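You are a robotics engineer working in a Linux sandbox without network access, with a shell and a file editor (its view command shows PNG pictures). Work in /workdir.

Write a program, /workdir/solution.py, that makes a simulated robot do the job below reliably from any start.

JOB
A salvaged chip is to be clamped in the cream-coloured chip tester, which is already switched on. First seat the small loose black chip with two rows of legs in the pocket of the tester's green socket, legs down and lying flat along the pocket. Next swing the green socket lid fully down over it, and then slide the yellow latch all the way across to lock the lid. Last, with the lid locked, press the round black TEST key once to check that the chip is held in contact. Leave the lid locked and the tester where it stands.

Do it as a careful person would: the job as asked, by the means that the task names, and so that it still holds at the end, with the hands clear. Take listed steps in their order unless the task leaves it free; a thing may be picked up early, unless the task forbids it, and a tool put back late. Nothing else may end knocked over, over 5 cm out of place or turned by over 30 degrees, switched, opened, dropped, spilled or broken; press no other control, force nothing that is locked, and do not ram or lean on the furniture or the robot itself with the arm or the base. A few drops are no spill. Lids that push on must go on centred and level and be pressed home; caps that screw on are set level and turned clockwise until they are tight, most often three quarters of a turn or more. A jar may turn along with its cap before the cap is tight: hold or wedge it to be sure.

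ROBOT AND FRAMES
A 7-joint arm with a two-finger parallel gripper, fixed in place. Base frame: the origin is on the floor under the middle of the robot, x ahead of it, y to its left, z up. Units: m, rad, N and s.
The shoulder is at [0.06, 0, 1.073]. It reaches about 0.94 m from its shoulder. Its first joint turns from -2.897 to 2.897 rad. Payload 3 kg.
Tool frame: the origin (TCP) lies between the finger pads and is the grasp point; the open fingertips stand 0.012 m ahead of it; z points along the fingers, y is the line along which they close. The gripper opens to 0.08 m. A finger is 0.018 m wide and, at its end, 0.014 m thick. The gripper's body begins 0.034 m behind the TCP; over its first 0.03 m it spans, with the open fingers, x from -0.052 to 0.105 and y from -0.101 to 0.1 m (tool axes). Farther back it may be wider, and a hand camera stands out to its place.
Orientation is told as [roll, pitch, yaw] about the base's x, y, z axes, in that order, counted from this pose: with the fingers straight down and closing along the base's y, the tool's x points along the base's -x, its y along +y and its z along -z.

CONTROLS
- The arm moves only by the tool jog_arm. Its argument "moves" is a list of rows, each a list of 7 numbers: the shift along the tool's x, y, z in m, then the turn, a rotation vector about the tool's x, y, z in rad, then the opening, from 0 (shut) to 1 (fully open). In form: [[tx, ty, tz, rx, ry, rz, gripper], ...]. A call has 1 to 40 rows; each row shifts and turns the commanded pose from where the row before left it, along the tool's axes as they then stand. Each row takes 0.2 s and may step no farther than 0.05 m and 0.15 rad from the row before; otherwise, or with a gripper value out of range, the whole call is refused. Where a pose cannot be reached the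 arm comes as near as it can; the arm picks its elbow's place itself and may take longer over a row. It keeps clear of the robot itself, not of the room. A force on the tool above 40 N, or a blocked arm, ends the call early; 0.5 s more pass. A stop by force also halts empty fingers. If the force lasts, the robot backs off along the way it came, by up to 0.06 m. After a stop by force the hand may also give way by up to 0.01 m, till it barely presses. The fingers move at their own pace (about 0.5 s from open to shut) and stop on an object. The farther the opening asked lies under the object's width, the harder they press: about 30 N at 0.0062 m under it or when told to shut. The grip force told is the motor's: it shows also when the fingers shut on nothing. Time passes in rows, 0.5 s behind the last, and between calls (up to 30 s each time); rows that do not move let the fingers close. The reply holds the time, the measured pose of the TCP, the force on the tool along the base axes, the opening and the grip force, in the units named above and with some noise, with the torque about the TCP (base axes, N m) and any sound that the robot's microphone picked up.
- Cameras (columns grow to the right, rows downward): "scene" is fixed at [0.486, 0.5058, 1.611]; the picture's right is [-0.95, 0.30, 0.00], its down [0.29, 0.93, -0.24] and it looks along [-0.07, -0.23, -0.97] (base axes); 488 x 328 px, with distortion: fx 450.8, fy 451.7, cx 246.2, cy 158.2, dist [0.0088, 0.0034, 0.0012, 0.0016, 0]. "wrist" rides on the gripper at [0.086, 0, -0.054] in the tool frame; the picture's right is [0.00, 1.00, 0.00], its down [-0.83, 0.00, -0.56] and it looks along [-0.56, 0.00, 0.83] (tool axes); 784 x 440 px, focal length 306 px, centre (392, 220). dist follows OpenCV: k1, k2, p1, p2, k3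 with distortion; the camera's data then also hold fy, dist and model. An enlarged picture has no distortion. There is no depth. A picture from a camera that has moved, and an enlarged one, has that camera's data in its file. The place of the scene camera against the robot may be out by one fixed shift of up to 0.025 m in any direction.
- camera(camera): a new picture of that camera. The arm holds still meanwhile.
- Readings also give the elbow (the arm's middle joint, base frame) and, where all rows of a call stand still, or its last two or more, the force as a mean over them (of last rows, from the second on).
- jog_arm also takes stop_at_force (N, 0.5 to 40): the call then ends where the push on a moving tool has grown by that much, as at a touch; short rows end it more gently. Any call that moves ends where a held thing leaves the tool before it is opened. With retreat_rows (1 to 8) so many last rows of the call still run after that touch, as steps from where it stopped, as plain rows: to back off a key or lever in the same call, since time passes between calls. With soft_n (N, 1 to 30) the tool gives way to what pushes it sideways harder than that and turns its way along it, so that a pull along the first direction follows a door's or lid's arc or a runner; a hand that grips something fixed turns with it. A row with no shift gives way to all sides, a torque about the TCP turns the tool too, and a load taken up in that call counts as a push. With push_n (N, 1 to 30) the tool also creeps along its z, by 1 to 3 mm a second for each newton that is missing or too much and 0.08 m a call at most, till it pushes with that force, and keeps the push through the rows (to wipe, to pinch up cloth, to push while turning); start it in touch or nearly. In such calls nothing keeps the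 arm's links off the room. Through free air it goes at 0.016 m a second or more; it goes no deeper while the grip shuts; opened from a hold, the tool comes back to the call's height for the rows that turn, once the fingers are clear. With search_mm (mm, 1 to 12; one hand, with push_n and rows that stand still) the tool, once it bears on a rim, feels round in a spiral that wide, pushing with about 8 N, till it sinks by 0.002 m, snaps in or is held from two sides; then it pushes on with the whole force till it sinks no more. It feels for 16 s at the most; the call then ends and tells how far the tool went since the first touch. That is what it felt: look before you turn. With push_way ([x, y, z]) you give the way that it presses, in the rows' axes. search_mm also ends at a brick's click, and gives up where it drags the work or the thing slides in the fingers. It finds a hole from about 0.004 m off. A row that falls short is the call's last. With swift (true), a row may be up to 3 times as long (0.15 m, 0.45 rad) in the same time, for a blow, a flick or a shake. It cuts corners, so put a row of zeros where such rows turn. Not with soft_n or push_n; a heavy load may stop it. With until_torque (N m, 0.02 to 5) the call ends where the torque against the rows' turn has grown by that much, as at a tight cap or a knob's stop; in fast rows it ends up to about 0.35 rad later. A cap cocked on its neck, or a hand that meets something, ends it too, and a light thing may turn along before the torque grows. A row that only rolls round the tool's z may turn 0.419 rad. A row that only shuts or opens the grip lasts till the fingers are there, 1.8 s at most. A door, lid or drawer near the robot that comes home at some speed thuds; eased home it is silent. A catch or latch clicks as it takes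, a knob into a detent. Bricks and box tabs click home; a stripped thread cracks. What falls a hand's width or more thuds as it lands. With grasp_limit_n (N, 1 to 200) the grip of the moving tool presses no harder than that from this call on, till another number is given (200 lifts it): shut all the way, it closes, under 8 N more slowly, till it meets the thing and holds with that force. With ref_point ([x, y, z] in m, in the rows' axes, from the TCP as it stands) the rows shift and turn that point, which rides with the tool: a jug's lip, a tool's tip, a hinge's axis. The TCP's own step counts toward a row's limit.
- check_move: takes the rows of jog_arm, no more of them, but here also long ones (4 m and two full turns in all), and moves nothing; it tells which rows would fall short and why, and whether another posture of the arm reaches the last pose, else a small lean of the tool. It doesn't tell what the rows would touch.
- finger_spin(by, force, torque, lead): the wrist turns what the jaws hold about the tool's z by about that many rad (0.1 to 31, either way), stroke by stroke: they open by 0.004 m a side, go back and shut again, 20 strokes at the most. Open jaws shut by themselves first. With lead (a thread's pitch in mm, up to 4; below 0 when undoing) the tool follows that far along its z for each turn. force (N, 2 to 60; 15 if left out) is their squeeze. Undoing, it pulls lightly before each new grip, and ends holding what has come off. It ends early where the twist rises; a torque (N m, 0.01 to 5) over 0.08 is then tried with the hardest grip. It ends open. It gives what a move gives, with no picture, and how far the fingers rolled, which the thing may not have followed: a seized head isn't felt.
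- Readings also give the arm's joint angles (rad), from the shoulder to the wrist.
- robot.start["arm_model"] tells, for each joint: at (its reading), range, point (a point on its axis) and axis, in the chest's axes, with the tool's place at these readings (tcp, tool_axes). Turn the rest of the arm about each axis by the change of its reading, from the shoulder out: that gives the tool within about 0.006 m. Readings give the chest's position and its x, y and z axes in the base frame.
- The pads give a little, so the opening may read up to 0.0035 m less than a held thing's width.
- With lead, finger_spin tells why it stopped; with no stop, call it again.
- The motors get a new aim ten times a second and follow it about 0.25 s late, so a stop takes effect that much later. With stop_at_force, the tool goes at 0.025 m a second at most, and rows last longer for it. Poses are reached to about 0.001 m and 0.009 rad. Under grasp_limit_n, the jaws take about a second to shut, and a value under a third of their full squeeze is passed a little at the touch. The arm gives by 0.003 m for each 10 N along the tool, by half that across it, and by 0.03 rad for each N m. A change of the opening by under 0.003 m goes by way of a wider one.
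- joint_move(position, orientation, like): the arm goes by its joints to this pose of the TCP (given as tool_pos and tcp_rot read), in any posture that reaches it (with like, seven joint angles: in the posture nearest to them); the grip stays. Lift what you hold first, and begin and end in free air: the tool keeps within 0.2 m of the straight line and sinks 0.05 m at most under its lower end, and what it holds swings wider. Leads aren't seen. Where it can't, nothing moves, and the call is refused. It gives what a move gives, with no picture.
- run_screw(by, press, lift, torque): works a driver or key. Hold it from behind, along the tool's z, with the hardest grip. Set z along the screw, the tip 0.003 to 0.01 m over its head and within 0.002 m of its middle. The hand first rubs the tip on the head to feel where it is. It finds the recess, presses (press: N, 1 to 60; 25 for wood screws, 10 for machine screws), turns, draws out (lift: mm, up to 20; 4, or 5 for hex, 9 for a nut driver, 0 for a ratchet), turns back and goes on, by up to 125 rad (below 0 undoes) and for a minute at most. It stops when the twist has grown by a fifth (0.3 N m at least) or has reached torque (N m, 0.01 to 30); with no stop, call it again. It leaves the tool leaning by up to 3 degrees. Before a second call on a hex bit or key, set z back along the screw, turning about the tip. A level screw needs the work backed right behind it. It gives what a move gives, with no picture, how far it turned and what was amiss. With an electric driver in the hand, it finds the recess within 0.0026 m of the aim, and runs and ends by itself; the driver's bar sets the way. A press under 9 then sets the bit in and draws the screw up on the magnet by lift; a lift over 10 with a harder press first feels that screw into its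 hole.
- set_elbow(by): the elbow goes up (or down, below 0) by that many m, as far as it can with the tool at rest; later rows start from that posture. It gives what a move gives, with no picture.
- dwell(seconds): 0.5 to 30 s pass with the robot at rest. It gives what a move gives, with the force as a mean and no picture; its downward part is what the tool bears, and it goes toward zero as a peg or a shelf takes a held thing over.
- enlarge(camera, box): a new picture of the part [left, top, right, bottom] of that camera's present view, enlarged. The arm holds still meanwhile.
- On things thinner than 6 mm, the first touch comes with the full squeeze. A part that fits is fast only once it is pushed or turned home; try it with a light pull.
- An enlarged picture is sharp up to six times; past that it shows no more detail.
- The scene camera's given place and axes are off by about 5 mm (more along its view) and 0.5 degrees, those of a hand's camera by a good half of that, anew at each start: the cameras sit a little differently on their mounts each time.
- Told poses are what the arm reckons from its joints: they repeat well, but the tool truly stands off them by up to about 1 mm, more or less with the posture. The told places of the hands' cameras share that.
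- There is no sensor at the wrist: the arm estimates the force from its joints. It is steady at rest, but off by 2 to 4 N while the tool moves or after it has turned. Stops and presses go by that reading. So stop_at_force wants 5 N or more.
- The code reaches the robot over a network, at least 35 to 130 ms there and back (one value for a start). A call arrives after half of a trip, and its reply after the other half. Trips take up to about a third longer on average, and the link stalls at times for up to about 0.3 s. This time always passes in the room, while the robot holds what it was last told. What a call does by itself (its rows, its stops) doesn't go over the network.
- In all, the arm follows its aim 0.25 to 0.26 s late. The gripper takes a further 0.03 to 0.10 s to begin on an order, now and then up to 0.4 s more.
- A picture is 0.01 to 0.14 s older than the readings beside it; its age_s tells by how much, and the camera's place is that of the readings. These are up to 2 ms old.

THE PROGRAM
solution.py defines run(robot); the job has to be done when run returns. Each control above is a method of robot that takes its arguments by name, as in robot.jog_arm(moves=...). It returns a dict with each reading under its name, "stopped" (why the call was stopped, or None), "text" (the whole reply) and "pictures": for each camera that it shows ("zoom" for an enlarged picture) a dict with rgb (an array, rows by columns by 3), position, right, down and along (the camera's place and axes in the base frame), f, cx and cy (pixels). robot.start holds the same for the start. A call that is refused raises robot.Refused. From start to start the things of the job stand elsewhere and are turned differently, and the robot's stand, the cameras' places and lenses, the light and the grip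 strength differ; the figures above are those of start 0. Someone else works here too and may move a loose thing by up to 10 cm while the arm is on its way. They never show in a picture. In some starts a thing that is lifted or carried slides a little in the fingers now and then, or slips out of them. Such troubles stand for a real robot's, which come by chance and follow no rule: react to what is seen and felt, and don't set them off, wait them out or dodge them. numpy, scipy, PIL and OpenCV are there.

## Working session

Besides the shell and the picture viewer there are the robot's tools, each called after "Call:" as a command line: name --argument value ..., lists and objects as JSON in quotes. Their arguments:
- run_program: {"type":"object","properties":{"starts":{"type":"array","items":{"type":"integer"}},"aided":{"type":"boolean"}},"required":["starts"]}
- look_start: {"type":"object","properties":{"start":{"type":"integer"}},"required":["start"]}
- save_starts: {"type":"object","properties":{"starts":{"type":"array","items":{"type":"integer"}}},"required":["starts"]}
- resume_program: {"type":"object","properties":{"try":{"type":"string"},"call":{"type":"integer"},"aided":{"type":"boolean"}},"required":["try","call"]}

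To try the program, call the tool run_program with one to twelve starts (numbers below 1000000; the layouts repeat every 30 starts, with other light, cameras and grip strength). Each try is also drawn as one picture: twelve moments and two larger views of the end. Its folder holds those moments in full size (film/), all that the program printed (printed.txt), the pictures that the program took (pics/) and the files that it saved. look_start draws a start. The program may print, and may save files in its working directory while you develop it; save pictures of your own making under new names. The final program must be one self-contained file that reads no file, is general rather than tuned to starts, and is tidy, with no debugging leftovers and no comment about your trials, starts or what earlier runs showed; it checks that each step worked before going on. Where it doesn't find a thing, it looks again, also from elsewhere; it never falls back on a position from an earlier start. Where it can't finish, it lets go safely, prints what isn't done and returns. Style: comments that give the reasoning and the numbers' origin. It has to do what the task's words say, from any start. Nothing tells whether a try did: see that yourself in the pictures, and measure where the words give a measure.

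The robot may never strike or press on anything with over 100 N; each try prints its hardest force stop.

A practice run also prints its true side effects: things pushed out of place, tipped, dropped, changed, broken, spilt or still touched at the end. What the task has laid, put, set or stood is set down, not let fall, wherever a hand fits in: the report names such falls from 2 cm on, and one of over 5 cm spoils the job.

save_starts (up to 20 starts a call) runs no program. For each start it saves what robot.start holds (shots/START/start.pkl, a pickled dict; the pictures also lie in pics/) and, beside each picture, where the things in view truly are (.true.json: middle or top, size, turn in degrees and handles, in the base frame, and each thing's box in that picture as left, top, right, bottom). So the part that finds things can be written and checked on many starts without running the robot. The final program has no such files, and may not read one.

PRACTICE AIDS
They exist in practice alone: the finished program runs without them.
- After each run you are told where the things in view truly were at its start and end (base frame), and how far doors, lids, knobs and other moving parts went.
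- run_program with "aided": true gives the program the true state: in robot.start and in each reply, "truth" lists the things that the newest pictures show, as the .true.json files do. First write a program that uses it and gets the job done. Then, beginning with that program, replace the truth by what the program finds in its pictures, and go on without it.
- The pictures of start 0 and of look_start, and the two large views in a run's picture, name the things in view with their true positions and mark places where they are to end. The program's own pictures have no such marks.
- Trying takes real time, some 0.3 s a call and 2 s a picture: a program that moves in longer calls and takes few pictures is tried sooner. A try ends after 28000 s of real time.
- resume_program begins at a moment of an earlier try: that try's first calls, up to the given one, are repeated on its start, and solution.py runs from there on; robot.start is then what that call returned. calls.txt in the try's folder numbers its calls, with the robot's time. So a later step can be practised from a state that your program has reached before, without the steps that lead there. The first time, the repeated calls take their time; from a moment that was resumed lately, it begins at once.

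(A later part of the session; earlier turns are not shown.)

```bash
cd /workdir && cat dev/src/60_job.py
```

```text
# ---------------------------------------------------------------- the job

BENCH = 0.74  # the usual height of a bench: a first guess only, the socket's fit measures it
TRAVEL = 0.18  # fingertips over the bench: above the tallest things that stand on it
LEVEL = [2 * MM] * 3 + [0.2 * DEG] * 2 + [8 * DEG]  # the doubt in the pose of a thing that stands flat
LOOSE = [2 * MM] * 3 + [8 * DEG] * 3  # and of one that may be tilted
FORECOURT = (15, -36, 16)  # over the bare part of the case between socket, switch and key


class Lost(Exception):
    """The chip is not where it was taken to be."""


class Job:
    def __init__(self, robot):
        self.robot = robot
        self.arm = Arm(robot)
        self.parked = self.arm.tool
        self.room = None
        self.chip_hints = []  # places where the chip may be, the likeliest first
        self.grips = list(grips())
        self.grip = None
        self.held = None  # the chip's pose in the tool's frame, while it is held

    @property
    def tester(self):
        return self.room.tester

    def at_tester(self, x, y, z, tilt=0.0):
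        """The tool's pose with the fingertips at a place on the tester (mm) and the camera in front."""
        return self.tester @ hand(90 * DEG, tilt, mm(x, y, z))

    def go(self, *goals, speed=0.1, **options):
        """Moves through what ought to be free air."""
        arrived = self.arm.move(*goals, speed=speed, **options)
        self.check_hold()
        if not arrived:
            raise Stuck("the arm cannot go on its way")

    def creep(self, goal):
        """The same for the last centimetres, where a touch is more likely."""
        self.go(goal, speed=0.025, stop_at_force=TOUCH)

    def travel(self, goal):
        """Goes up, across to above the goal and down to it."""
        height = self.room.bench + TRAVEL
        self.arm.rise_to(height)
        self.go(goal.shifted(max(0, height - goal(TIP)[2]) * UP), speed=0.2)
        self.go(goal)

    # ------------------------------------------------------------ finding the tester and the chip

    def scene_views(self):
        """Pictures from the fixed camera, each with the arm parked somewhere else."""
        for swing in (0, 35, -35):
            self.arm.rise_to(BENCH + TRAVEL)
            self.go(Pose.level(swing * DEG, SHOULDER) @ self.parked.shifted(-SHOULDER), speed=0.2)
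            yield View(self.robot.camera(camera="scene")["pictures"]["scene"])

    def survey(self):
        """Finds the tester, first roughly with the fixed camera and then closely with the hand's."""
        for scene in self.scene_views():
            middle = scene.along_ray(scene.pose(UP), BENCH + CASE_HEIGHT)
            match, tester = find_tester(scene, middle, 0.6, np.arange(0, 360, 7.5) * DEG, 4 * MM)
            if match < 0.7:  # a blank box of the tester's size would reach 0.65
                continue
            self.room = Room(tester)
            self.chip_hints = self.spot_chip(scene)
            if self.measure_tester():
                # The fixed camera's told place is off by as much as the tester seemed to be.
                error = self.tester.p - tester.p
                if np.linalg.norm(error) < 0.04:
                    scene.pose = scene.pose.shifted(error)
                    self.room.remember(scene, self.tester.p, 0.13)
                return
        raise Stuck("the tester was not found")

    def measure_tester(self):
        for side in (0, 50, -50):
            self.travel(within_reach(self.at_tester(side, 30, 120, 20 * DEG)))
            if self.arm.camera is CAMERA and not self.arm.calibrate():
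                continue
            view = self.arm.look()
            yaws = self.tester.yaw + np.arange(-30, 31, 2) * DEG
            match, tester = find_tester(view, self.tester.p, 0.13, yaws, 2 * MM)
            if match < 0.65:
                continue
            self.room.tester = tester
            self.room.remember(view, tester.p, 0.11)
            self.go(self.at_tester(0, -15, 70), self.at_tester(0, -15, 35, BEST_TILT))
            if self.fit_socket(self.arm.look(tester.p, 3), reach=4 * MM):
                return True
        return False

    def fit_socket(self, view, others=(), reach=2 * MM):
        """Corrects the tester's pose from a view of the open socket; tells whether the socket was there.

        The view has to be a low one: seen steeply, the socket's front mirrors the case and vanishes.
        """
        tester, share = fit_shape(socket_edges, view, self.tester, LEVEL, reach, [*self.arm.fingers(), *others])
        if share > 0.75:
            self.room.tester = Pose.level(tester.yaw, tester.p)
        return share > 0.75

    def spot_chip(self, scene):
        """Places where the fixed camera sees something like the chip, the likeliest first."""
        found = []
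        for bar in dark_bars(scene, np.r_[self.tester.p[:2], self.room.bench], 0.5, 1.5 * MM, 6):
            close = View(self.arm.enlarge("scene", scene, bar.p, 6))
            found.append((self.fit_lying_chip(close, bar.p)[1], bar.p))
            if found[-1][0] > 0.6:
                break
        return [place for _, place in sorted(found, key=lambda entry: -entry[0])[:3]]

    def ground(self, view, point):
        """Where a chip would stand that a view shows at this point: on the tester or on the bench."""
        for part in (SOCKET, CASE):
            top = view.along_ray(point, self.tester(part)[:, 2].max() + CHIP_MIDDLE[2]) - CHIP_MIDDLE
            if self.room.clearance(top, [part]) < 0.1 * MM:
                return top
        return view.along_ray(point, self.room.bench + CHIP_MIDDLE[2]) - CHIP_MIDDLE

    def fit_lying_chip(self, view, place):
        """Fits the chip near a place in a close-up; gives its pose and the share of its edges found."""
        guesses = [bar @ Pose.level(turned * DEG, (0, 0, 0))
                   for bar in dark_bars(view, place, 12 * MM, 0.5 * MM, 1) for turned in range(-24, 25, 8)]
        return fit_chip(chip_edges, view, guesses, LEVEL, self.arm.fingers()) if guesses else (None, 0.0)

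    def look_for_chip(self, place):
        """Searches the surroundings of a place from above with the hand camera."""
        self.travel(within_reach(hand(bearing(place), 10 * DEG, np.r_[place[:2], self.room.bench + TRAVEL])))
        self.arm.open(FULL_GAP)
        view = self.arm.look()
        self.room.remember(view, place, 0.05 if self.room.clearance(place) > 0.03 else 0.12)
        middle = view.along_ray(place, self.room.bench)
        for bar in dark_bars(view, middle, 0.03, 1 * MM, 2) + dark_bars(view, middle, 0.15, 1 * MM, 7):
            spot = self.ground(view, bar(CHIP_MIDDLE))
            close = self.arm.look(spot)
            chip, share = self.fit_lying_chip(close, spot)
            if share > 0.6:
                # From so far off, what the chip stands on tells its height better than its size does.
                return Pose.level(with_notch(close, chip).yaw, self.ground(close, chip(CHIP_MIDDLE)))
        return None

    def places_to_look(self):
        yield from self.chip_hints
        for scene in self.scene_views():
            yield from self.spot_chip(scene)
        yield from self.tester(mm(*itertools.product((0, -200, -400, 200, 400), (-50, 150), [0])))

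    def find_chip(self):
        for place in self.places_to_look():
            chip = self.look_for_chip(place)
            if chip:
                self.chip_hints = [chip.p]
                return chip
        raise Stuck("the chip was not found")

    # ------------------------------------------------------------ handling the chip

    def pick(self, chip):
        """Comes down on the chip in stages, looks at each whether it is still there, and grips it."""
        self.grip = grip = self.room.choose_grip(chip, self.grips)[0]
        if grip is None:
            raise Stuck("the hand cannot get at the chip")
        grip.cost += 1  # should it come to another try, other grips get their turn
        self.travel((chip @ grip.pose).shifted(0.11 * UP))
        self.arm.open(grip.gap)
        for height in (45 * MM, 9 * MM):
            if not self.arm.feel((chip @ grip.pose).shifted(height * UP)):
                raise Lost("the hand did not get down to the chip")
            guesses = [chip.shifted(mm(x, y, 0)) for x, y in ((0, 0), (-1.5, 0), (1.5, 0), (0, -1.5), (0, 1.5))]
            chip, share = fit_chip(chip_edges, self.arm.look(chip(CHIP_MIDDLE)), guesses, LEVEL, self.arm.fingers())
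            if share < 0.55:
                raise Lost("the chip no longer lies where it did")
        if not self.arm.feel((chip @ grip.pose).shifted(2 * MM * UP)):
            raise Lost("the fingers met something beside the chip")
        self.arm.land(chip @ grip.pose)
        self.arm.shut(grip.force)
        # The pads give by up to 3.5 mm.
        if self.arm.gap < np.ptp(CHIP[:, 0 if grip.by_ends else 1]) - 3.5 * MM:
            self.let_go()
            raise Lost("the fingers missed the chip")
        self.held = self.arm.tool.inverse() @ chip
        self.held.p[1] -= self.held(CHIP_MIDDLE)[1]  # the fingers centre it

    def check_hold(self):
        if self.held:
            self.chip_hints = [np.r_[self.arm.tool(TIP)[:2], self.room.bench]]
            if self.arm.stopped:
                self.arm.rest(6)  # time for the fingers to shut if the chip has gone
            if self.arm.gap < 2 * MM:
                self.held = None
                raise Lost("the chip has slipped out of the fingers")

    def carry(self, goal):
        self.go(self.arm.tool.shifted((self.at_tester(*FORECOURT)(TIP) - self.arm.tool(TIP)) * UP), speed=0.05)
        if self.room.clearance(self.arm.tool(TIP), [SOCKET]) < 16 * MM:
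            self.go(self.arm.tool.shifted(self.at_tester(*FORECOURT)(TIP) - self.arm.tool(TIP)), speed=0.05)
        for pose in self.room.way(self.arm.tool, goal, self.arm.gap):
            self.go(pose)

    def let_go(self):
        self.held = None
        self.arm.open(self.grip.gap)
        self.arm.shift(25 * MM * UP, speed=0.04)

    def set_down(self):
        """Stands the held chip on the bench, where it can be taken the way that seating needs."""
        goal = self.room.free_spot(self.arm.tool @ self.grip.pose.inverse(), self.grip) @ self.grip.pose
        goal = goal.shifted((self.room.bench - (goal @ self.held)(CHIP)[:, 2].min()) * UP)
        self.carry(goal)
        # A millimetre stays for the arm's error, so that the legs are not pressed on the wood.
        if self.arm.feel(goal.shifted(3 * MM * UP)):
            self.arm.feel(goal.shifted(1 * MM * UP))
        self.check_hold()
        self.let_go()

    def held_place(self):
        """The held chip's pose in the tester's frame."""
        return self.tester.inverse() @ self.arm.tool @ self.held

    def look_at_both(self):
        """Measures the held chip and the socket in one picture, so that the arm's own errors drop out."""
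        chip = self.arm.tool @ self.held
        view = self.arm.look((chip.p + self.tester(mm(0, -4, 3))) / 2, 5)
        self.check_hold()
        guesses = [chip.shifted(-slid * MM * UP) @ rolled(roll * DEG) for slid in (0, 2) for roll in (0, -15, 15)]
        chip, share = fit_chip(chip_front_edges, view, guesses, LOOSE, [*self.arm.fingers(), self.tester(POCKET_FRONT)])
        if share < 0.7:
            raise Lost("the chip does not sit right in the fingers")
        self.held = self.arm.tool.inverse() @ chip
        if not self.fit_socket(view, [chip(CHIP)]):
            raise Stuck("the socket is not where it was")

    def hover(self, place):
        """Holds the chip level, with its feet at a place in the tester's frame."""
        goal = Pose.level(0, place) @ self.held.inverse()
        if not SEATING_TILTS[0] < np.arcsin(goal.R[2, 0]) < SEATING_TILTS[1]:
            raise Lost("the chip has turned in the fingers")
        self.go(self.tester @ goal, speed=0.01)

    def lower_into_pocket(self, aim):
        """Lowers the chip in half millimetres till its feet are well under the rim; tells whether they got there.

        The joints stick and slip by about a millimetre, more than the chip's play of 0.6 mm along the
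        pocket and 0.45 mm across. When it has wandered off just over the rim, it goes up and comes again.
        """
        asked = np.inf
        for _ in range(120):
            self.go(self.arm.tool.shifted(-0.5 * MM * UP))
            miss = self.held_place().p - aim
            over_rim = miss[2] - RIM
            asked = min(over_rim, asked - 0.5 * MM)
            if over_rim < -1.3 * MM:
                return True
            if -0.5 * MM < over_rim < 1 * MM and (abs(miss[:2]) > mm(0.5, 0.35)).any():
                again = self.arm.tool.shifted(self.tester.R @ np.r_[-0.5 * miss[:2], 1.5 * MM - over_rim])
                self.go(again.shifted(3 * MM * UP), again, speed=0.005)
                asked = np.inf
            elif over_rim < 1 * MM and over_rim - asked > 1.8 * MM:  # it bears on something with about 4 N
                return over_rim < -0.6 * MM  # then it is the fingertips that have met the rim
        return False

    def insert(self):
        self.carry(self.at_tester(*FORECOURT))
        self.go(self.at_tester(0, -1, 16, BEST_TILT), speed=0.04)
        # The way across the pocket is nearly the line of sight, so it is measured least well.
        for across in (0, -0.35, 0.35, -0.7, 0.7):
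            aim = mm(0, across, 0)
            self.hover(aim + (RIM + 4.5 * MM) * UP)
            self.look_at_both()
            self.hover(aim + (RIM + 2 * MM) * UP)
            if self.lower_into_pocket(aim):
                self.look_at_both()
                if self.held_place()(CHIP_FEET)[:, 2].max() < RIM - 0.4 * MM:
                    self.let_go()
                    return
            self.go(self.arm.tool.shifted(5 * MM * UP), speed=0.01)
        raise Lost("the chip does not go into the pocket")

    def is_seated(self):
        """Looks whether the chip stands on the pocket's floor with its notch on the side marked NOTCH.

        With one row of legs on the rim it would lean by 22 degrees, with one end there by 9.
        """
        self.go(self.at_tester(0, -10, 30, BEST_TILT))
        view = self.arm.look(self.tester(CHIP_MIDDLE), 5)
        chip, share = fit_chip(chip_front_edges, view, [self.tester], LOOSE, [self.tester(POCKET_FRONT)])
        self.fit_socket(view, [chip(CHIP)])
        chip = self.tester.inverse() @ with_notch(view, chip)
        return (share > 0.6 and (abs(chip.p) < mm(1.3, 1.8, 1.2)).all()
                and (abs(turn_vector(chip.R)) < np.array([11, 4.5, 6]) * DEG).all())

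    def seat_chip(self):
        for _ in range(14):
            try:
                if self.held:
                    self.set_down()
                self.pick(self.find_chip())
                if self.grip.can_seat:
                    self.insert()
                    if self.is_seated():
                        return
                    print("Once more: the chip does not lie right in the pocket.")
            except Lost as trouble:
                print(f"Once more: {trouble}.")
        raise Stuck("the chip could not be seated")

    # ------------------------------------------------------------ lid, latch and key

    def inspect(self, x=-35):
        """A close-up of lid, latch and display. It is taken from the left, where the display does not glare."""
        self.arm.rise_to(self.tester.p[2] + 70 * MM)
        self.go(self.at_tester(x, 30, 70))
        return self.arm.look(self.tester(mm(-5, 5, 10)), 2.3)

    def shut_lid(self):
        """Strokes the lid over its hinge with the shut fingertips, and eases it down.

        The hinge is at y = 17, z = 8, and the lid stays at any angle. When it is down its top is at z = 9.7.
        """
        arc = [(29, 46), (19, 45), (9, 42), (2, 36), (-4, 29), (-7, 22), (-9, 16)]
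        self.arm.rise_to(self.tester.p[2] + 75 * MM)
        self.arm.shut(20)
        for depth in (8.2, 7.7, 7.2):
            self.go(self.at_tester(0, 54, 75))
            self.creep(self.at_tester(0, 54, 46))
            if self.arm.move(*[self.at_tester(0, y, z) for y, z in arc], speed=0.02, stop_at_force=TOUCH):
                self.arm.move(self.at_tester(0, -9, depth), speed=0.0015, stop_at_force=TOUCH)
            height = self.arm.tool(TIP)[2] - self.tester.p[2]
            # The shut lid is a green patch round y = -4; with the open one the patch lies round y = 15.
            middle, area = middle_of_colour(self.inspect(), self.tester, 10 * MM, lambda red, _: red < -0.25)
            if height < 11.3 * MM and area > 1000 * MM ** 2 and middle[1] < 4 * MM:
                return
        raise Stuck("the lid does not go fully down")

    def lock_latch(self):
        """Pinches the latch's knob toward the lid's far edge: pushed with one finger, the tester would slide first.

        Knob and edge are 60 mm apart with the latch open and 53 mm with it all the way across.
        """
        for force in (7, 10, 13):
            self.go(self.at_tester(-10, -19, 40))
            self.arm.open(70 * MM)
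            self.creep(self.at_tester(-9, -19, 6.5))
            self.go(self.at_tester(-6.5, -19, 6.5))
            self.arm.shut(force, 48 * MM)
            across = 51 * MM < self.arm.gap < 53.4 * MM
            self.arm.open(64 * MM)
            self.go(self.at_tester(-6.5, -19, 35), speed=0.04)
            # The knob's top goes from x = -34 to -27.
            middle, area = middle_of_colour(self.inspect(), self.tester, 19 * MM, lambda _, yellow: yellow > 0.35)
            if across and area > 50 * MM ** 2 and middle[0] > -30.5 * MM:
                return
        raise Stuck("the latch does not go all the way across")

    def press_key(self):
        """Presses TEST and lets it go in the same call. Only a press that left no trace is made again."""
        x, y, z = KEY_TOP / MM
        self.arm.shut(20)
        for depth in (3.5, 4.5, 5.5):  # the key travels 1.5 mm, and the arm gives
            self.go(self.at_tester(x, y, 40))
            self.creep(self.at_tester(x, y, z + 4))
            rows = self.arm.rows_to([self.at_tester(x, y, z - depth)], 0.005)
            self.arm.jog(rows + [np.zeros(6)] * 2 + [mm(0, 0, -5, 0, 0, 0)] * 2, stop_at_force=TOUCH, retreat_rows=2)
            clicked = self.arm.clicked
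            word = read_display(self.inspect(), self.tester)
            if word != "PASS":
                word = read_display(self.inspect(-65), self.tester)
            if word == "PASS":
                return
            if clicked or word != "5.0 V":
                raise Stuck(f"TEST was pressed, but the display shows {word or 'nothing legible'}")
        raise Stuck("the TEST key does not answer")

    def withdraw(self):
        """Sets down what is still held and takes the hand clear."""
        with contextlib.suppress(Stuck, Lost, self.robot.Refused):
            if self.held:
                self.set_down()
        with contextlib.suppress(self.robot.Refused):
            if self.held:
                self.arm.feel(self.arm.tool.shifted((self.room.bench - self.arm.tool(TIP)[2]) * UP))
                self.let_go()
            self.arm.rise_to(BENCH + TRAVEL)


def run(robot):
    job = Job(robot)
    steps = [("find the tester", job.survey), ("seat the chip", job.seat_chip), ("shut the lid", job.shut_lid),
             ("lock the latch", job.lock_latch), ("check the contact with TEST", job.press_key)]
    try:
        while steps:
            name, step = steps[0]
            step()
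            print(f"Done: {name}.")
            del steps[0]
    except (Stuck, robot.Refused) as trouble:
        print(f"Stopped: {trouble}. Not done: {', '.join(name for name, _ in steps)}.")
    job.withdraw()
```

```bash
cd /workdir && cat dev/src/10_core.py dev/src/20_shapes.py dev/src/30_find.py
```

```text
import contextlib
import dataclasses
import functools
import itertools

import cv2
import numpy as np
from scipy import ndimage
from scipy.spatial.transform import Rotation

MM = 1e-3
DEG = np.pi / 180
UP = np.array([0.0, 0.0, 1.0])


class Stuck(Exception):
    """A step cannot be finished."""


# ---------------------------------------------------------------- geometry

def mm(*values):
    return np.array(values, float) * MM


def turn(vector):
    return cv2.Rodrigues(np.array(vector, float))[0]


def turn_vector(matrix):
    return Rotation.from_matrix(matrix).as_rotvec()


def wrap(angle, period=2 * np.pi):
    return (angle + period / 2) % period - period / 2


class Pose:
    """Axes R (as columns) and origin p of one frame in another."""

    def __init__(self, R, p):
        self.R, self.p = np.array(R, float), np.array(p, float)

    @staticmethod
    def level(yaw, p):
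        return Pose(turn([0, 0, yaw]), p)

    def __call__(self, points):
        return np.asarray(points) @ self.R.T + self.p

    def __matmul__(self, other):
        return Pose(self.R @ other.R, self(other.p))

    def inverse(self):
        return Pose(self.R.T, -self.R.T @ self.p)

    def nudged(self, step):
        """Shifted by step[:3] and turned by step[3:], both in its own axes."""
        return self @ Pose(turn(step[3:]), step[:3])

    def shifted(self, shift):
        return Pose(self.R, self.p + shift)

    @property
    def yaw(self):
        return np.arctan2(self.R[1, 0], self.R[0, 0])

    @property
    def slant(self):
        return np.arccos(np.clip(self.R[2, 2], -1, 1))


class View:
    """A picture with its camera; pose replaces the camera place that was told."""

    def __init__(self, picture, pose=None):
        self.rgb = np.asarray(picture["rgb"], np.float32)
        axes = np.array([picture["right"], picture["down"], picture["along"]]).T
        self.pose = pose or Pose(turn(turn_vector(axes)), picture["position"])
        self.focal = np.array([picture["f"], picture.get("fy", picture["f"])])
        # The told centre counts from the picture's corner, arrays from a pixel's middle.
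        self.centre = np.array([picture["cx"], picture["cy"]]) - 0.5
        self.dist = picture.get("dist")
        self.size = np.array(self.rgb.shape[1::-1])

    def project(self, points):
        local = (np.asarray(points) - self.pose.p) @ self.pose.R
        xy = local[..., :2] / np.maximum(local[..., 2:], 1e-3)
        if self.dist is not None:
            k1, k2, p1, p2, k3 = self.dist[:5]
            x, y = xy[..., 0], xy[..., 1]
            r2 = np.minimum(x * x + y * y, 1.0)  # the polynomial folds back outside the view
            gain = 1 + r2 * (k1 + r2 * (k2 + r2 * k3))
            xy = np.stack([x * gain + 2 * p1 * x * y + p2 * (r2 + 2 * x * x),
                           y * gain + p1 * (r2 + 2 * y * y) + 2 * p2 * x * y], -1)
        return xy * self.focal + self.centre

    def inside(self, pixels, margin=0):
        return ((pixels >= margin) & (pixels <= self.size - 1 - margin)).all(-1)

    def pixels_per_m(self, point):
        return self.focal[0] / max((point - self.pose.p) @ self.pose.R[:, 2], 1e-3)

    def colours(self, points):
        """Colours at a 2-D array of points, and which of the points are in view."""
        pixels = self.project(points).astype(np.float32)
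        rgb = cv2.remap(self.rgb, pixels, None, cv2.INTER_LINEAR, borderMode=cv2.BORDER_REPLICATE)
        return rgb, self.inside(pixels)

    def along_ray(self, point, z):
        """The point at height z that lies on the same line of sight."""
        ray = point - self.pose.p
        return self.pose.p + ray * (z - self.pose.p[2]) / ray[2]


def plane_grid(pose, half_x, half_y, cell):
    """Points that cover a rectangle in a frame's xy plane; rows run along its y."""
    nx, ny = int(round(half_x / cell)), int(round(half_y / cell))
    x, y = np.meshgrid(np.arange(-nx, nx + 1) * cell, np.arange(-ny, ny + 1) * cell)
    return pose(np.stack([x, y, np.zeros_like(x)], -1))


# ---------------------------------------------------------------- fitting shapes to edges

class Edges:
    """Sample points on a shape's edges.

    Each has the way along its edge, the way to the edge's bright side, and the mix of red, green
    and blue in which that side is the brighter one.
    """

    def __init__(self, table):
        self.table = np.reshape(table, (-1, 4, 3))
        self.points, self.along, self.bright, self.mix = self.table.transpose(1, 0, 2)

    @staticmethod
    def on_lines(lines, spacing, mix):
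        table = []
        for start, end, bright in lines:
            length = np.linalg.norm(end - start)
            count = max(1, int(round(length / spacing)))
            table += [[start + (end - start) * (i + 0.5) / count, (end - start) / length, bright, mix]
                      for i in range(count)]
        return Edges(table)

    def __add__(self, other):
        return Edges(np.concatenate([self.table, other.table]))

    def __getitem__(self, chosen):
        return Edges(self.table[chosen])


def find_edges(view, pose, edges, reach):
    """Looks across each expected edge, up to reach (m), for the step from dark to bright.

    Returns the pixels found, the edges' normals in the picture and a weight for each.
    """
    at = view.project(pose(edges.points))
    along = view.project(pose(edges.points + 1e-4 * edges.along)) - at
    along /= np.linalg.norm(along, axis=1, keepdims=True) + 1e-12
    normal = along[:, ::-1] * [1, -1]
    bright = view.project(pose(edges.points + 1e-4 * edges.bright)) - at
    normal *= np.sign((normal * bright).sum(1, keepdims=True))
    span = max(3, int(np.ceil(reach * view.pixels_per_m(pose(edges.points.mean(0))))))
    offsets = np.arange(-span - 4, span + 5)
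    pixels = (at[:, None, None] + offsets[None, :, None, None] * normal[:, None, None]
              + np.arange(-2, 3)[None, None, :, None] * along[:, None, None])
    rgb = np.stack([ndimage.map_coordinates(view.rgb[..., channel], [pixels[..., 1], pixels[..., 0]],
                                            order=1, mode="nearest").mean(2) for channel in range(3)], -1)
    slope = ndimage.gaussian_filter1d((rgb * edges.mix[:, None]).sum(2), 1.2, axis=1, order=1)
    # Judged against the local brightness, so that an edge in shadow counts as much as a lit one.
    contrast = slope / (ndimage.gaussian_filter1d(rgb.mean(2), 1.5, axis=1) + 15)
    peak = (slope >= np.roll(slope, 1, 1)) & (slope > np.roll(slope, -1, 1)) & (abs(offsets) <= span)
    score = np.where(peak, contrast, 0) * (1 - 0.5 * (offsets / span) ** 2)
    rows, best = np.arange(len(at)), np.clip(score.argmax(1), 1, len(offsets) - 2)
    before, top, after = (slope[rows, best + i] for i in (-1, 0, 1))
    shift = offsets[best] + np.clip(0.5 * (after - before) / np.maximum(2 * top - before - after, 1e-6), -1, 1)
    weight = np.clip((score[rows, best] - 0.02) / 0.04, 0, 1) * view.inside(at, 4)
    return at + shift[:, None] * normal, normal, weight


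def fit_pose(sights, pose, doubt, reach):
    """Moves a shape till its edges lie on those in the pictures.

    sights pairs each view with the Edges to be seen in it; doubt tells how far each of the six
    freedoms (the shape's own axes) may be off; reach is how far off the edges may be at first.
    Returns the pose and the share of the edge points that were found within 0.2 mm of it.
    """
    if any(len(edges.points) < 30 for _, edges in sights):  # too little shows to tell anything by
        return pose, 0.0
    step = np.zeros(6)
    prior = np.diag(1 / np.asarray(doubt, float) ** 2)
    scatter = 0.15 * MM  # of one edge point, generous because neighbours err together
    reaches = [reach]
    while reaches[-1] > 0.4 * MM:
        reaches.append(reaches[-1] * 0.6)
    for reach in reaches + reaches[-1:]:
        found = [find_edges(view, pose.nudged(step), edges, reach) for view, edges in sights]
        weight = np.concatenate([f[2] for f in found])

        def misses(trial):
            moved = pose.nudged(trial)
            return np.concatenate([
                ((view.project(moved(edges.points)) - pixels) * normal).sum(1)
                / view.pixels_per_m(pose(edges.points.mean(0)))
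                for (view, edges), (pixels, normal, _) in zip(sights, found)])

        miss = misses(step)
        jacobian = np.array([misses(step + 1e-6 * unit) - miss for unit in np.eye(6)]).T / 1e-6
        for softness in (1.0, 0.5, 0.25, 0.25):
            trust = weight / (1 + (miss / (softness * reach)) ** 2) ** 2 / scatter ** 2
            change = -np.linalg.solve(jacobian.T @ (jacobian * trust[:, None]) + prior,
                                      jacobian.T @ (trust * miss) + prior @ step)
            step, miss = step + change, miss + jacobian @ change
    return pose.nudged(step), float(np.mean((weight > 0.3) & (abs(miss) < 0.2 * MM)))


# ---------------------------------------------------------------- the things' shapes
# All sizes were measured in enlarged pictures and are given in mm.

RED = (1.0, 0.0, 0.0)  # wood and case against the black finger pads
NOT_GREEN = (2.0, -1.5, 0.0)  # case against green plastic, even where that has a white gloss
NOT_BLACK = (-0.3, 1.3, 0.0)  # wood, case, metal and green plastic against the chip's body


def box(x, y, z):
    """The eight corners of a box, from its three ranges in mm."""
    return mm(*itertools.product(x, y, z))


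# The chip is a DIP-16. Its frame has the origin between its feet and x along its body.
CHIP_BODY = box((-9.73, 9.73), (-3.23, 3.23), (2.8, 6.45))
LEG_PLACES = 2.525 * np.arange(-3.5, 4)
CHIP_SHOULDERS = [box((x - 0.78, x + 0.78), (3.23 * side, 4.08 * side), (2.72, 4.86))
                  for side in (-1, 1) for x in LEG_PLACES]
CHIP = box((-9.73, 9.73), (-4.08, 4.08), (0, 6.45))
CHIP_FEET = CHIP[CHIP[:, 2] == 0]
CHIP_MIDDLE = CHIP_BODY.mean(0)

# The tester's frame has the origin on the pocket's floor, which is the top of the case;
# x points to the right and y to the back.
CASE_HEIGHT = 34 * MM
RIM = 3 * MM
CASE = box((-62, 62), (-80, 70), (-34, 0))
SOCKET = box((-20, 20), (-12, 12), (0, 3))
POCKET_FRONT = box((-20, 20), (-12, -4.5), (0, 3))
HINGE = box((-27, 27), (11, 23), (0, 13))
LID_FOOT = box((-21, 21), (15, 26), (5, 35))  # the open lid leans back by 10 degrees
LID_HEAD = box((-21, 21), (20, 38), (35, 58))
OPEN_LATCH = box((-41, -21), (-25, -13), (0, 19.5))
SWITCH = box((-32, -18), (-66, -54), (0, 10))
TRIMMER = box((35, 53), (-8, 10), (0, 7))
KEY_TOP = mm(35, -57, 3)
DISPLAY = mm(0, 40, 1)

# The hand camera's nominal axes (right, down, along) and place in the tool's frame.
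CAMERA = Pose(turn([0, -34.215 * DEG, 0]) @ turn([0, 0, 90 * DEG]), mm(86.3, 0, -54.5))


def rolled(angle):
    """The chip's frame after it has rolled about its body's long axis."""
    axes = turn([angle, 0, 0])
    return Pose(axes, CHIP_MIDDLE - axes @ CHIP_MIDDLE)


def depth_within(points, corners, view):
    """How far (m) points seem to lie inside a box's outline in a view; below 0 outside."""
    hull = cv2.convexHull(view.project(corners).astype(np.float32))
    depth = [cv2.pointPolygonTest(hull, pixel, True) for pixel in view.project(points).tolist()]
    return np.array(depth) / view.pixels_per_m(corners.mean(0))


def outline(corners, rounding, view, pose, spacing, mix):
    """The edges round a dark box with rounded corners, as a view sees it."""
    eye, middle = pose.inverse()(view.pose.p), corners.mean(0)
    core = corners - rounding * np.sign(corners - middle)
    pixels = view.project(pose(core)).astype(np.float32)
    order = cv2.convexHull(pixels, returnPoints=False)[:, 0]
    lines = []
    for i, j in zip(order, np.roll(order, -1)):
        if np.linalg.norm(pixels[i] - pixels[j]) > 0.9 * MM * view.pixels_per_m(pose.p):
            out = np.cross(core[i] - core[j], core[i] - eye)
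            out *= np.sign(out @ (core[i] - middle)) / np.linalg.norm(out)
            lines.append((core[i] + rounding * out, core[j] + rounding * out, out))
    return Edges.on_lines(lines, spacing, mix)


def clear_of(edges, boxes, margin, view, pose):
    """Leaves out the edge points that have one of the boxes (base frame) in front or behind."""
    for corners in boxes:
        edges = edges[depth_within(pose(edges.points), corners, view) < -margin]
    return edges


def chip_edges(view, pose, others=()):
    """The black body against what lies behind it, and the legs' bright shoulders against the body."""
    eye = pose.inverse()(view.pose.p)
    # A row of legs covers some of the body only when the camera is well over on its side.
    shoulders = [s for s in CHIP_SHOULDERS if np.sign(s[0, 1]) * (eye[1] - s[0, 1]) > 0.1 * eye[2]]
    edges = outline(CHIP_BODY, 0.75 * MM, view, pose, 0.4 * MM, NOT_BLACK)
    edges = clear_of(edges, [pose(s) for s in shoulders], 0.2 * MM, view, pose)
    edges = clear_of(edges, others, 0.7 * MM, view, pose)
    for shoulder in shoulders:
        leg = outline(shoulder, 0, view, pose, 0.4 * MM, np.negative(NOT_BLACK))
        edges += leg[depth_within(pose(leg.points), pose(CHIP_BODY), view) > 0.4 * MM]
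    return edges


def chip_front_edges(view, pose, others=()):
    """The chip as the hand camera sees it at the socket: low from the front, with bright legs.

    The tops of the shoulders are left out, since there they mirror now bright and now dark things.
    """
    lines = []
    for x, side in itertools.product(LEG_PLACES, (-1, 1)):
        corners = [mm(x + side * half, -4.08, z)
                   for half, z in ((0, 4.86), (0.78, 4.86), (0.78, 2.72), (0.33, 2.72), (0.33, 0), (0, 0))]
        lines += [(a, b, side * np.cross((0, 1, 0), b - a)) for a, b in zip(corners, corners[1:])]
    body = outline(CHIP_BODY, 0.75 * MM, view, pose, 0.4 * MM, NOT_BLACK)
    body = clear_of(body, [pose(s) for s in CHIP_SHOULDERS], 0.2 * MM, view, pose)
    return clear_of(body + Edges.on_lines(lines, 1 * MM, NOT_BLACK), others, 0.5 * MM, view, pose)


def socket_edges(view, tester, others=()):
    edges = outline(SOCKET, 0.5 * MM, view, tester, 1 * MM, NOT_GREEN)
    return clear_of(edges, [tester(OPEN_LATCH), *others], 0.7 * MM, view, tester)


def pad_edges(side):
    """The edges of one black pad of the wide open gripper, in the tool's frame."""
    def at(x, y, z):
        return mm(x, side * (40 + y), z)

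    return Edges.on_lines([(at(8.1, 0.8, 9.86), at(8.1, 8.6, 10.06), (0, 0, 1)),
                           (at(8.77, 9.42, 6.85), at(8.77, 9.42, -5.15), (0, side, 0)),
                           (at(8.0, 8.07, -6.1), at(-7.0, 8.07, -6.1), (0, side, 0)),
                           (at(-8.07, 7.3, -6.19), at(-8.07, 0.6, -6.01), (-1, 0, 0)),
                           (at(-8.07, -0.3, -5.35), at(-8.07, -0.3, -0.15), (0, -side, 0))], 0.8 * MM, RED)


def fingertips(gap):
    """The slim ends of the two fingers, in the tool's frame."""
    inner = gap / MM / 2
    return [box((-9, 9), (side * inner, side * (inner + 14)), (-6, 12)) for side in (-1, 1)]


# ---------------------------------------------------------------- finding things

def shade_and_tints(rgb):
    """Brightness, redness and yellowness on a log scale, where light and colour cast only add constants."""
    r, g, b = np.moveaxis(np.log(rgb + 10), -1, 0)
    return np.stack([(r + g + b) / 3, r - g, g - b], -1).astype(np.float32)


def tester_sketch(yaw, cell):
    """The tester on the bench as seen from above, painted in plain colours."""
    half = round(0.09 / cell) * cell
    x, y, _ = np.moveaxis(plane_grid(Pose.level(-yaw, (0, 0, 0)), half, half, cell / 2), -1, 0) / MM

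    def patch(left, right, front, back):
        return (left <= x) & (x <= right) & (front <= y) & (y <= back)

    sketch = np.full((*x.shape, 3), (190, 150, 100), np.float32)
    for where, colour in [(patch(-61, 61, -79, 69), (210, 205, 185)),  # case
                          (patch(-36, 36, 28, 52), (150, 165, 150)),  # display
                          (patch(-20, 20, -12, 32), (50, 120, 100)),  # socket and lid
                          (patch(-10, 10, -4, 4), (170, 165, 130)),  # pocket
                          (patch(-40, -28, -24, -14), (210, 180, 60)),  # latch
                          (patch(-40, -31, -65, -55), (50, 50, 50)),  # the switch's slot
                          (patch(-31, -19, -65, -55), (210, 80, 70)),  # switch
                          (np.hypot(x - 44, y - 1) < 9, (110, 140, 210)),  # trimmer
                          (np.hypot(x - 35, y + 57) < 11, (70, 70, 65))]:  # TEST key
        sketch[where] = colour
    return cv2.pyrDown(sketch)


def find_tester(view, around, half, yaws, cell):
    """The best match of the sketch within half (m) of a point, as its correlation and pose."""
    grid = plane_grid(Pose.level(0, around), half + 0.09, half + 0.09, cell)
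    seen = cv2.split(shade_and_tints(cv2.GaussianBlur(view.colours(grid)[0], (0, 0), 0.7)))
    matches = []
    for yaw in yaws:
        sketch = cv2.split(shade_and_tints(tester_sketch(yaw, cell)))
        score = np.mean([cv2.matchTemplate(a, b, cv2.TM_CCOEFF_NORMED) for a, b in zip(seen, sketch)], 0)
        border = len(sketch[0]) // 2
        places = grid[border:-border, border:-border]
        score *= view.inside(view.project(places))
        best = np.unravel_index(score.argmax(), score.shape)
        matches.append((score[best], Pose.level(yaw, places[best])))
    return max(matches, key=lambda match: match[0])


def ring_colours(view, middle, radius):
    angles = np.arange(0, 360, 4) * DEG
    ring = middle + radius * np.stack([np.cos(angles), np.sin(angles), 0 * angles], -1)
    return shade_and_tints(view.colours(ring[None])[0][0])


def plainness(view, middle):
    """The share of a ring round a place that has one colour: a loose chip lies by itself."""
    colours = ring_colours(view, middle, 17 * MM)
    return np.mean((abs(colours - np.median(colours, 0)) < (0.25, 0.08, 0.12)).all(1))


def bare_wood(view, middle, radius):
    """A mask of the pixels that show the bench, whose colour is taken from a ring on it."""
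    off = shade_and_tints(cv2.GaussianBlur(view.rgb, (0, 0), 1)) - np.median(ring_colours(view, middle, radius), 0)
    # Shadows and highlights change the shade much and the tints little.
    wood = ((off > (-1.0, -0.11, -0.15)) & (off < (0.7, 0.10, 0.17))).all(-1).astype(np.uint8)
    # Specks, burn marks and leads are too thin to be in the hand's way.
    return cv2.morphologyEx(cv2.medianBlur(wood, 5), cv2.MORPH_CLOSE, np.ones((7, 7)))


def dark_bars(view, around, half, cell, count):
    """The places within half (m) of a point that look most like the chip's body, as chip poses.

    A place scores by how much darker it is than the least bright of its four sides, so cables
    and the edges of large dark things, which go on past the ends, score nothing.
    """
    grid = plane_grid(Pose.level(0, around + CHIP_MIDDLE), half + 0.015, half + 0.015, cell)
    rgb, in_view = view.colours(grid)
    shade = np.log(rgb[..., :2].mean(-1) + 10)
    yaws = np.arange(0, 180, 7.5) * DEG
    scores = []
    for yaw in yaws:
        x, y, _ = np.moveaxis(plane_grid(Pose.level(-yaw, (0, 0, 0)), 0.016, 0.016, cell), -1, 0) / MM
        parts = [(abs(x) < 9.3) & (abs(y) < 2.8)]
        parts += [(abs(x - 12.2 * side) < 2.2) & (abs(y) < 2.8) for side in (-1, 1)]
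        parts += [(abs(x) < 9.3) & (abs(y - 5.8 * side) < 2.2) for side in (-1, 1)]
        body, *sides = [cv2.filter2D(shade, -1, part / part.sum()) for part in parts]
        scores.append(np.min(sides, 0) - body)
    score = np.max(scores, 0) * in_view * (abs(grid - around)[..., :2].max(-1) <= half)
    peaks = np.argwhere((score == ndimage.maximum_filter(score, int(0.02 / cell))) & (score > 0.15))
    peaks = sorted(map(tuple, peaks), key=lambda peak: -score[peak] * plainness(view, grid[peak]) ** 5)
    return [Pose.level(yaws[np.argmax([s[peak] for s in scores])], grid[peak] - CHIP_MIDDLE)
            for peak in peaks[:count]]


def fit_shape(shape, view, pose, doubt, reach, others=()):
    """Fits a shape twice, since which of its edges show depends on where it is."""
    for reach in (reach, 0.6 * MM):
        pose, share = fit_pose([(view, shape(view, pose, others))], pose, doubt, reach)
    return pose, share


def fit_chip(shape, view, guesses, doubt, others=()):
    """The best fit of the chip from some guesses, as its pose and the share of its edges found."""
    def fit(guess):
        return fit_shape(shape, view, guess, doubt, 1.2 * MM, others)

    def best(fits):
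        return max(fits, key=lambda fit: fit[1])

    # The legs all look alike, so a fit may have locked on one leg off.
    first = best(map(fit, guesses))
    return best([first] + [fit(first[0].nudged(mm(step, 0, 0, 0, 0, 0))) for step in (-2.54, 2.54)])


def with_notch(view, chip):
    """The chip's pose, turned end for end if that is needed to have its notch at -x."""
    def shade(x, y, half_x):
        patch = plane_grid(chip.nudged(mm(x, y, 6.45, 0, 0, 0)), half_x * MM, 0.5 * MM, 0.1 * MM)
        return view.colours(patch)[0].mean()

    def signs(end):
        """The notch is darker than the top beside it, and the upper line of print is the longer one."""
        return shade(7 * end, 0, 0.4) - shade(8.8 * end, 0, 0.3) + shade(3 * end, -1.1 * end, 1.8)

    return chip if signs(-1) > signs(1) else chip @ Pose.level(np.pi, (0, 0, 0))


def middle_of_colour(view, tester, height, test):
    """The middle (tester's frame) and the area of what passes a colour test, taken to lie at a height on the tester."""
    grid = plane_grid(Pose.level(0, height * UP), 55 * MM, 45 * MM, 0.5 * MM)
    rgb, in_view = view.colours(tester(grid))
    colours = shade_and_tints(rgb)
    # Tints count from those of the case, which makes up most of the brighter half.
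    case = np.median(colours[colours[..., 0] >= np.median(colours[..., 0])], 0)
    labels, count = ndimage.label(test(*np.moveaxis(colours - case, -1, 0)[1:]) & in_view)
    if count == 0:
        return np.zeros(3), 0.0
    patch = grid[labels == np.bincount(labels[labels > 0]).argmax()]
    return patch.mean(0), len(patch) * (0.5 * MM) ** 2


def read_display(view, tester):
    """The word that the display shows, or None. The words' widths are in mm; the letters are 15 mm high."""
    cell = 0.4
    rgb = view.colours(tester(plane_grid(Pose.level(0, DISPLAY), 40 * MM, 15 * MM, cell * MM)))[0]
    ink = cv2.GaussianBlur(-rgb[::-1].mean(-1), (0, 0), 1.5)

    def likeness(word, width):
        sample = cv2.putText(np.zeros((120, 500), np.uint8), word, (20, 90), cv2.FONT_HERSHEY_SIMPLEX, 3, 255, 11)
        left, top, across, down = cv2.boundingRect(sample)
        sample = cv2.resize(sample[top:top + down, left:left + across], (int(width / cell), int(15 / cell)))
        sample = cv2.GaussianBlur(np.pad(sample, 4).astype(np.float32), (0, 0), 1.5)
        return cv2.matchTemplate(ink, sample, cv2.TM_CCOEFF_NORMED).max(), word

    score, word = max(likeness(*entry) for entry in (("5.0 V", 52.5), ("PASS", 58), ("PINS", 51), ("EMPTY", 62)))
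    return word if score > 0.45 else None


def locate_camera(views):
    """The hand camera's true place on the tool, from its views of the two open finger pads.

    The views come with the nominal place. The true one is off by some millimetres, which is
    many times the chip's play in the pocket.
    """
    sights = [(view, pad_edges(side)) for view, side in zip(views, (-1, 1))]
    guesses = [np.zeros(3)] + [7 * MM * sign * axis for axis in CAMERA.R.T for sign in (-1, 1)]
    fits = [fit_pose(sights, Pose.level(0, guess), [6 * MM] * 3 + [0.3 * DEG] * 3, 5 * MM) for guess in guesses]
    pads, share = max(fits, key=lambda fit: fit[1])
    return pads.inverse() @ CAMERA, share
```

```bash
cd /workdir && cat dev/debug.py dev/lg.sh dev/v.py dev/ed.py dev/build.sh; ls runs | tail -30; dev/lg.sh 015_start25 1 200 | cut -c1-220 | head -90
```

```text
# ======== dev logging only (never in the final file) ========
import pickle as _pk, traceback as _tb, builtins as _bi
np.set_printoptions(precision=2, suppress=True, linewidth=200)
_L = []; _V = []; _J = []
def _log(*a): _L.append(' '.join(str(x) for x in a))
def print(*a): _log('PRINT', *a); _bi.print(*a)
def _vec(p): return np.r_[p.p * 1e3, Rotation.from_matrix(p.R).as_euler('xyz') / DEG]
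def _rel(p):
    j = _J[-1]
    return (j.tester.inverse() @ p) if j.room else p
def _fmt(r):
    if isinstance(r, Pose): return str(_vec(_rel(r) if r.p[2] > .5 else r))
    if isinstance(r, Grip): return f'Grip ends={r.by_ends} seat={r.can_seat} tilt={np.arcsin(r.pose.R[2,0])/DEG:.0f} tip={r.pose(TIP)*1e3} cost={r.cost:.1f}'
    if isinstance(r, (tuple, list)): return '(' + ', '.join(_fmt(x) for x in r) + ')'
    if isinstance(r, (float, np.floating)): return f'{r:.4g}'
    if isinstance(r, np.ndarray): return str((r * 1e3).round(1))
    return str(r)
def _wrap(owner, name, enter=False):
    g = globals(); f = g.get(name) if owner is None else getattr(owner, name, None)
    if f is None: return
    def w(*a, **k):
        if enter: _log('>', name)
        r = f(*a, **k)
        if r is not None or not enter: _log('=', name, _fmt(r))
        if _V and name in ('fit_chip',): _V[-1].setdefault('fits', []).append((r[0].R, r[0].p, r[1]))
        if name == 'fit_socket': _log('   tester', _vec(a[0].tester)); _V[-1]['tester2'] = (a[0].tester.R, a[0].tester.p)
        return r
    g.__setitem__(name, w) if owner is None else setattr(owner, name, w)
for _n in ('find_tester', 'fit_chip', 'read_display', 'middle_of_colour'): _wrap(None, _n)
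for _n in ('fit_socket', 'look_at_both', 'chip_in_socket', 'spot_chip', 'latch_place', 'lid_is_down', 'display', 'fit_lid', 'see_held', 'is_seated'): _wrap(Job, _n)
for _n in ('pick', 'grasp', 'carry', 'fetch', 'insert', 'lower_into_pocket', 'let_go', 'look_for_chip', 'set_down', 'drag'): _wrap(Job, _n, True)
_wrap(Room, 'free_spot')
_ji = Job.__init__
def _init(s, r): _J.append(s); s.room = None; s.held = None; _ji(s, r)
Job.__init__ = _init
_cg = Room.choose_grip
def _p(s, chip, options):
    r = _cg(s, chip, options)
    if len(options) > 9: _log('GRIP', _fmt(r), _fmt(chip), r[0] and _fmt(stretch(chip @ r[0].pose)))
    return r
Room.choose_grip = _p
_note = Arm.note
def _n2(s, r):
    _note(s, r); j = _J[-1]; t = _rel(s.tool)
    heard = [l for l in r['text'].splitlines() if 'heard' in l or 'short' in l or 'reach' in l]
    _log(f"  t{r['time']:.0f} tip", (t(TIP) * 1e3).round(1), f"tilt {np.arcsin(t.R[2,0])/DEG:.1f} w {r['width']*1e3:.1f} F", np.round(r.get('mean force', r['ft_force']), 1), (r.get('stopped') or '')[:70], *heard, ('chip ' + str(_vec(t @ j.held))) if j.held else '')
Arm.note = _n2
_view = Arm.view
def _v2(s, pic):
    v = _view(s, pic); j = _J[-1]
    _V.append(dict(pic={k: x for k, x in pic.items() if k != 'rgb'}, png=cv2.imencode('.png', np.asarray(pic['rgb']))[1], pose=(v.pose.R, v.pose.p), tool=(s.tool.R, s.tool.p), gap=s.gap, tester=(j.tester.R, j.tester.p), held=j.held and (j.held.R, j.held.p)))
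    _log('VIEW', len(_V) - 1); return v
Arm.view = _v2
_lc = locate_camera
def locate_camera(v):
    r = _lc(v); _log('= camera', _vec(CAMERA.inverse() @ r[0]), round(r[1], 2)); return r
_run = run
def run(robot):
    try: _run(robot)
    except Exception: print(_tb.format_exc())
    finally:
        open('log.txt', 'w').write('\n'.join(_L) + '\n'); _pk.dump(_V, open('views.pkl', 'wb'))
#!/bin/bash
# lg.sh RUN from to [all] : compact log
f=/workdir/runs/$1/log.txt
if [ -z "$4" ]; then grep -vn "^  t[0-9]* tip\|^   tester\|^= fit_socket True" $f; else grep -n "" $f; fi | awk -F: -v a=$2 -v b=$3 '$1>=a&&$1<=b' | sed 's/  */ /g; s/\[ /[/g; s/ \]/]/g' | cut -c1-170
# v.py RUN cols scale idx... : sheet of logged wrist views with fits
exec(open('/workdir/dev/lib.py').read())
def views(run): return pickle.load(open(glob.glob(f'/workdir/runs/{run}/views.pkl')[-1],'rb'))
def mk(d):
    v=View(dict(d['pic'],rgb=cv2.imdecode(d['png'],1)),Pose(*d['pose'])); v.tool=Pose(*d['tool']); v.tester=Pose(*d.get('tester2',d['tester'])); v.fingers=[v.tool(b) for b in fingertips(d['gap'])]; v.fits=[(Pose(a,b),s) for a,b,s in d.get('fits',[])]; v.held=d['held'] and Pose(*d['held']); return v
if __name__=='__main__':
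    ims=[];run=sys.argv[1]
    for i in sys.argv[4:]:
        if ':' in i: run,i=i.split(':')
        plain=i.endswith('p');i=i.rstrip('p')
        d=views(run)[int(i)];v=mk(d);im=np.ascontiguousarray(v.rgb[...,::-1]).astype(np.uint8)
        if not plain:
            for p,s in v.fits[-1:]: draw(v,p,chip_edges(v,p,v.fingers),im=im)
            if 'tester2' in d: draw(v,v.tester,socket_edges(v,v.tester,v.fingers+[p(CHIP) for p,s in v.fits[-1:]]),im=im)
        cv2.putText(im,run[-8:]+':'+i,(5,25),0,.9,(255,255,0),2);ims.append(im)
    sheet(ims,int(sys.argv[2]),float(sys.argv[3]))
def sub(f,a,b):
    f='/workdir/dev/'+f; s=open(f).read(); assert s.count(a)==1,(f,a,s.count(a)); open(f,'w').write(s.replace(a,b))
def span(f,a,b,new):
    f='/workdir/dev/'+f; s=open(f).read(); i=s.index(a); j=s.index(b,i) if b else len(s); open(f,'w').write(s[:i]+new+s[j:])
C,S,F,A,P,J=['src/'+n+'.py' for n in('10_core','20_shapes','30_find','40_arm','50_plan','60_job')]
#!/bin/bash
# build.sh [final | extra.py ...]
cd /workdir
if [ "$1" = final ]; then cat dev/src/*.py > solution.py; else cat dev/src/*.py dev/debug.py "$@" > solution.py; fi
python -c "import solution" && wc -l solution.py
007_start14
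007_start20
007_start25
007_start4
007_start5
007_start7
008_start0
009_start0
010_start0
011_start0
012_start0
013_start0
013_start4
013_start7
014_start1
014_start10
014_start14
014_start2
014_start25
014_start3
014_start5
014_start8
015_start10
015_start11
015_start12
015_start13
015_start15
015_start25
015_start6
015_start9
3:= find_tester (0.8792, [591.81 347.64 774. 0. 0. -90.])
4:= fit_chip ([-364.27 14.41 -32.93 -0. -0.04 -158.52], 0.973)
5:= spot_chip ([606.8 712.1 740.])
8:= camera [1.06 -0.87 2.06 0.03 -0.07 -0.02] 1.0
10:VIEW 0
11:= find_tester (0.8151, [-4. 4. 0. 0. 0. 0.])
14:VIEW 1
17:PRINT Done: find the tester.
18:> look_for_chip
24:VIEW 2
26:VIEW 3
27:= fit_chip ([-360.85 16.95 -36.89 0.13 0.02 -158.26], 0.8841)
28:= look_for_chip [-358.84 15.32 -34. 0. 0. 21.74]
29:> pick
30:GRIP (Grip ends=False seat=False tilt=45 tip=[3.16 -3.16 5.8] cost=15.6, 22.24) [-358.84 15.32 -34. 0. 0. 21.74] 0.7176
36:VIEW 4
37:= fit_chip ([-358.1 14.98 -34.61 -0.09 -0.01 21.76], 1)
40:VIEW 5
41:= fit_chip ([-358.32 15.08 -34.26 -0.18 -0.03 21.75], 1)
43:PRINT Once more: the fingers met something beside the chip.
44:> look_for_chip
50:VIEW 6
52:VIEW 7
53:= fit_chip ([-361.28 16.92 -36.89 0.12 0.02 -158.27], 0.8478)
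54:= look_for_chip [-359.23 15.31 -34. 0. 0. 21.73]
55:> pick
56:GRIP (Grip ends=False seat=False tilt=45 tip=[3.16 -3.16 5.8] cost=16.6, 23.33) [-359.23 15.31 -34. 0. 0. 21.73] 0.7179
62:VIEW 8
63:= fit_chip ([-358.06 15.07 -34.56 -0.09 -0.01 21.75], 1)
66:VIEW 9
67:= fit_chip ([-358.18 14.93 -34.38 -0.18 -0.03 21.73], 1)
79:> let_go
82:PRINT Once more: the fingers missed the chip.
83:> look_for_chip
89:VIEW 10
91:VIEW 11
92:= fit_chip ([-367.9 18.65 -34.2 0.11 0.03 -123.67], 0.9507)
93:= look_for_chip [-367.76 18.54 -34. 0. 0. 56.33]
94:> pick
95:GRIP (None, inf) [-367.76 18.54 -34. 0. 0. 56.33] None
96:PRINT Stopped: the hand cannot get at the chip. Not done: seat the chip, shut the lid, lock the latch, check the contact with TEST.
```

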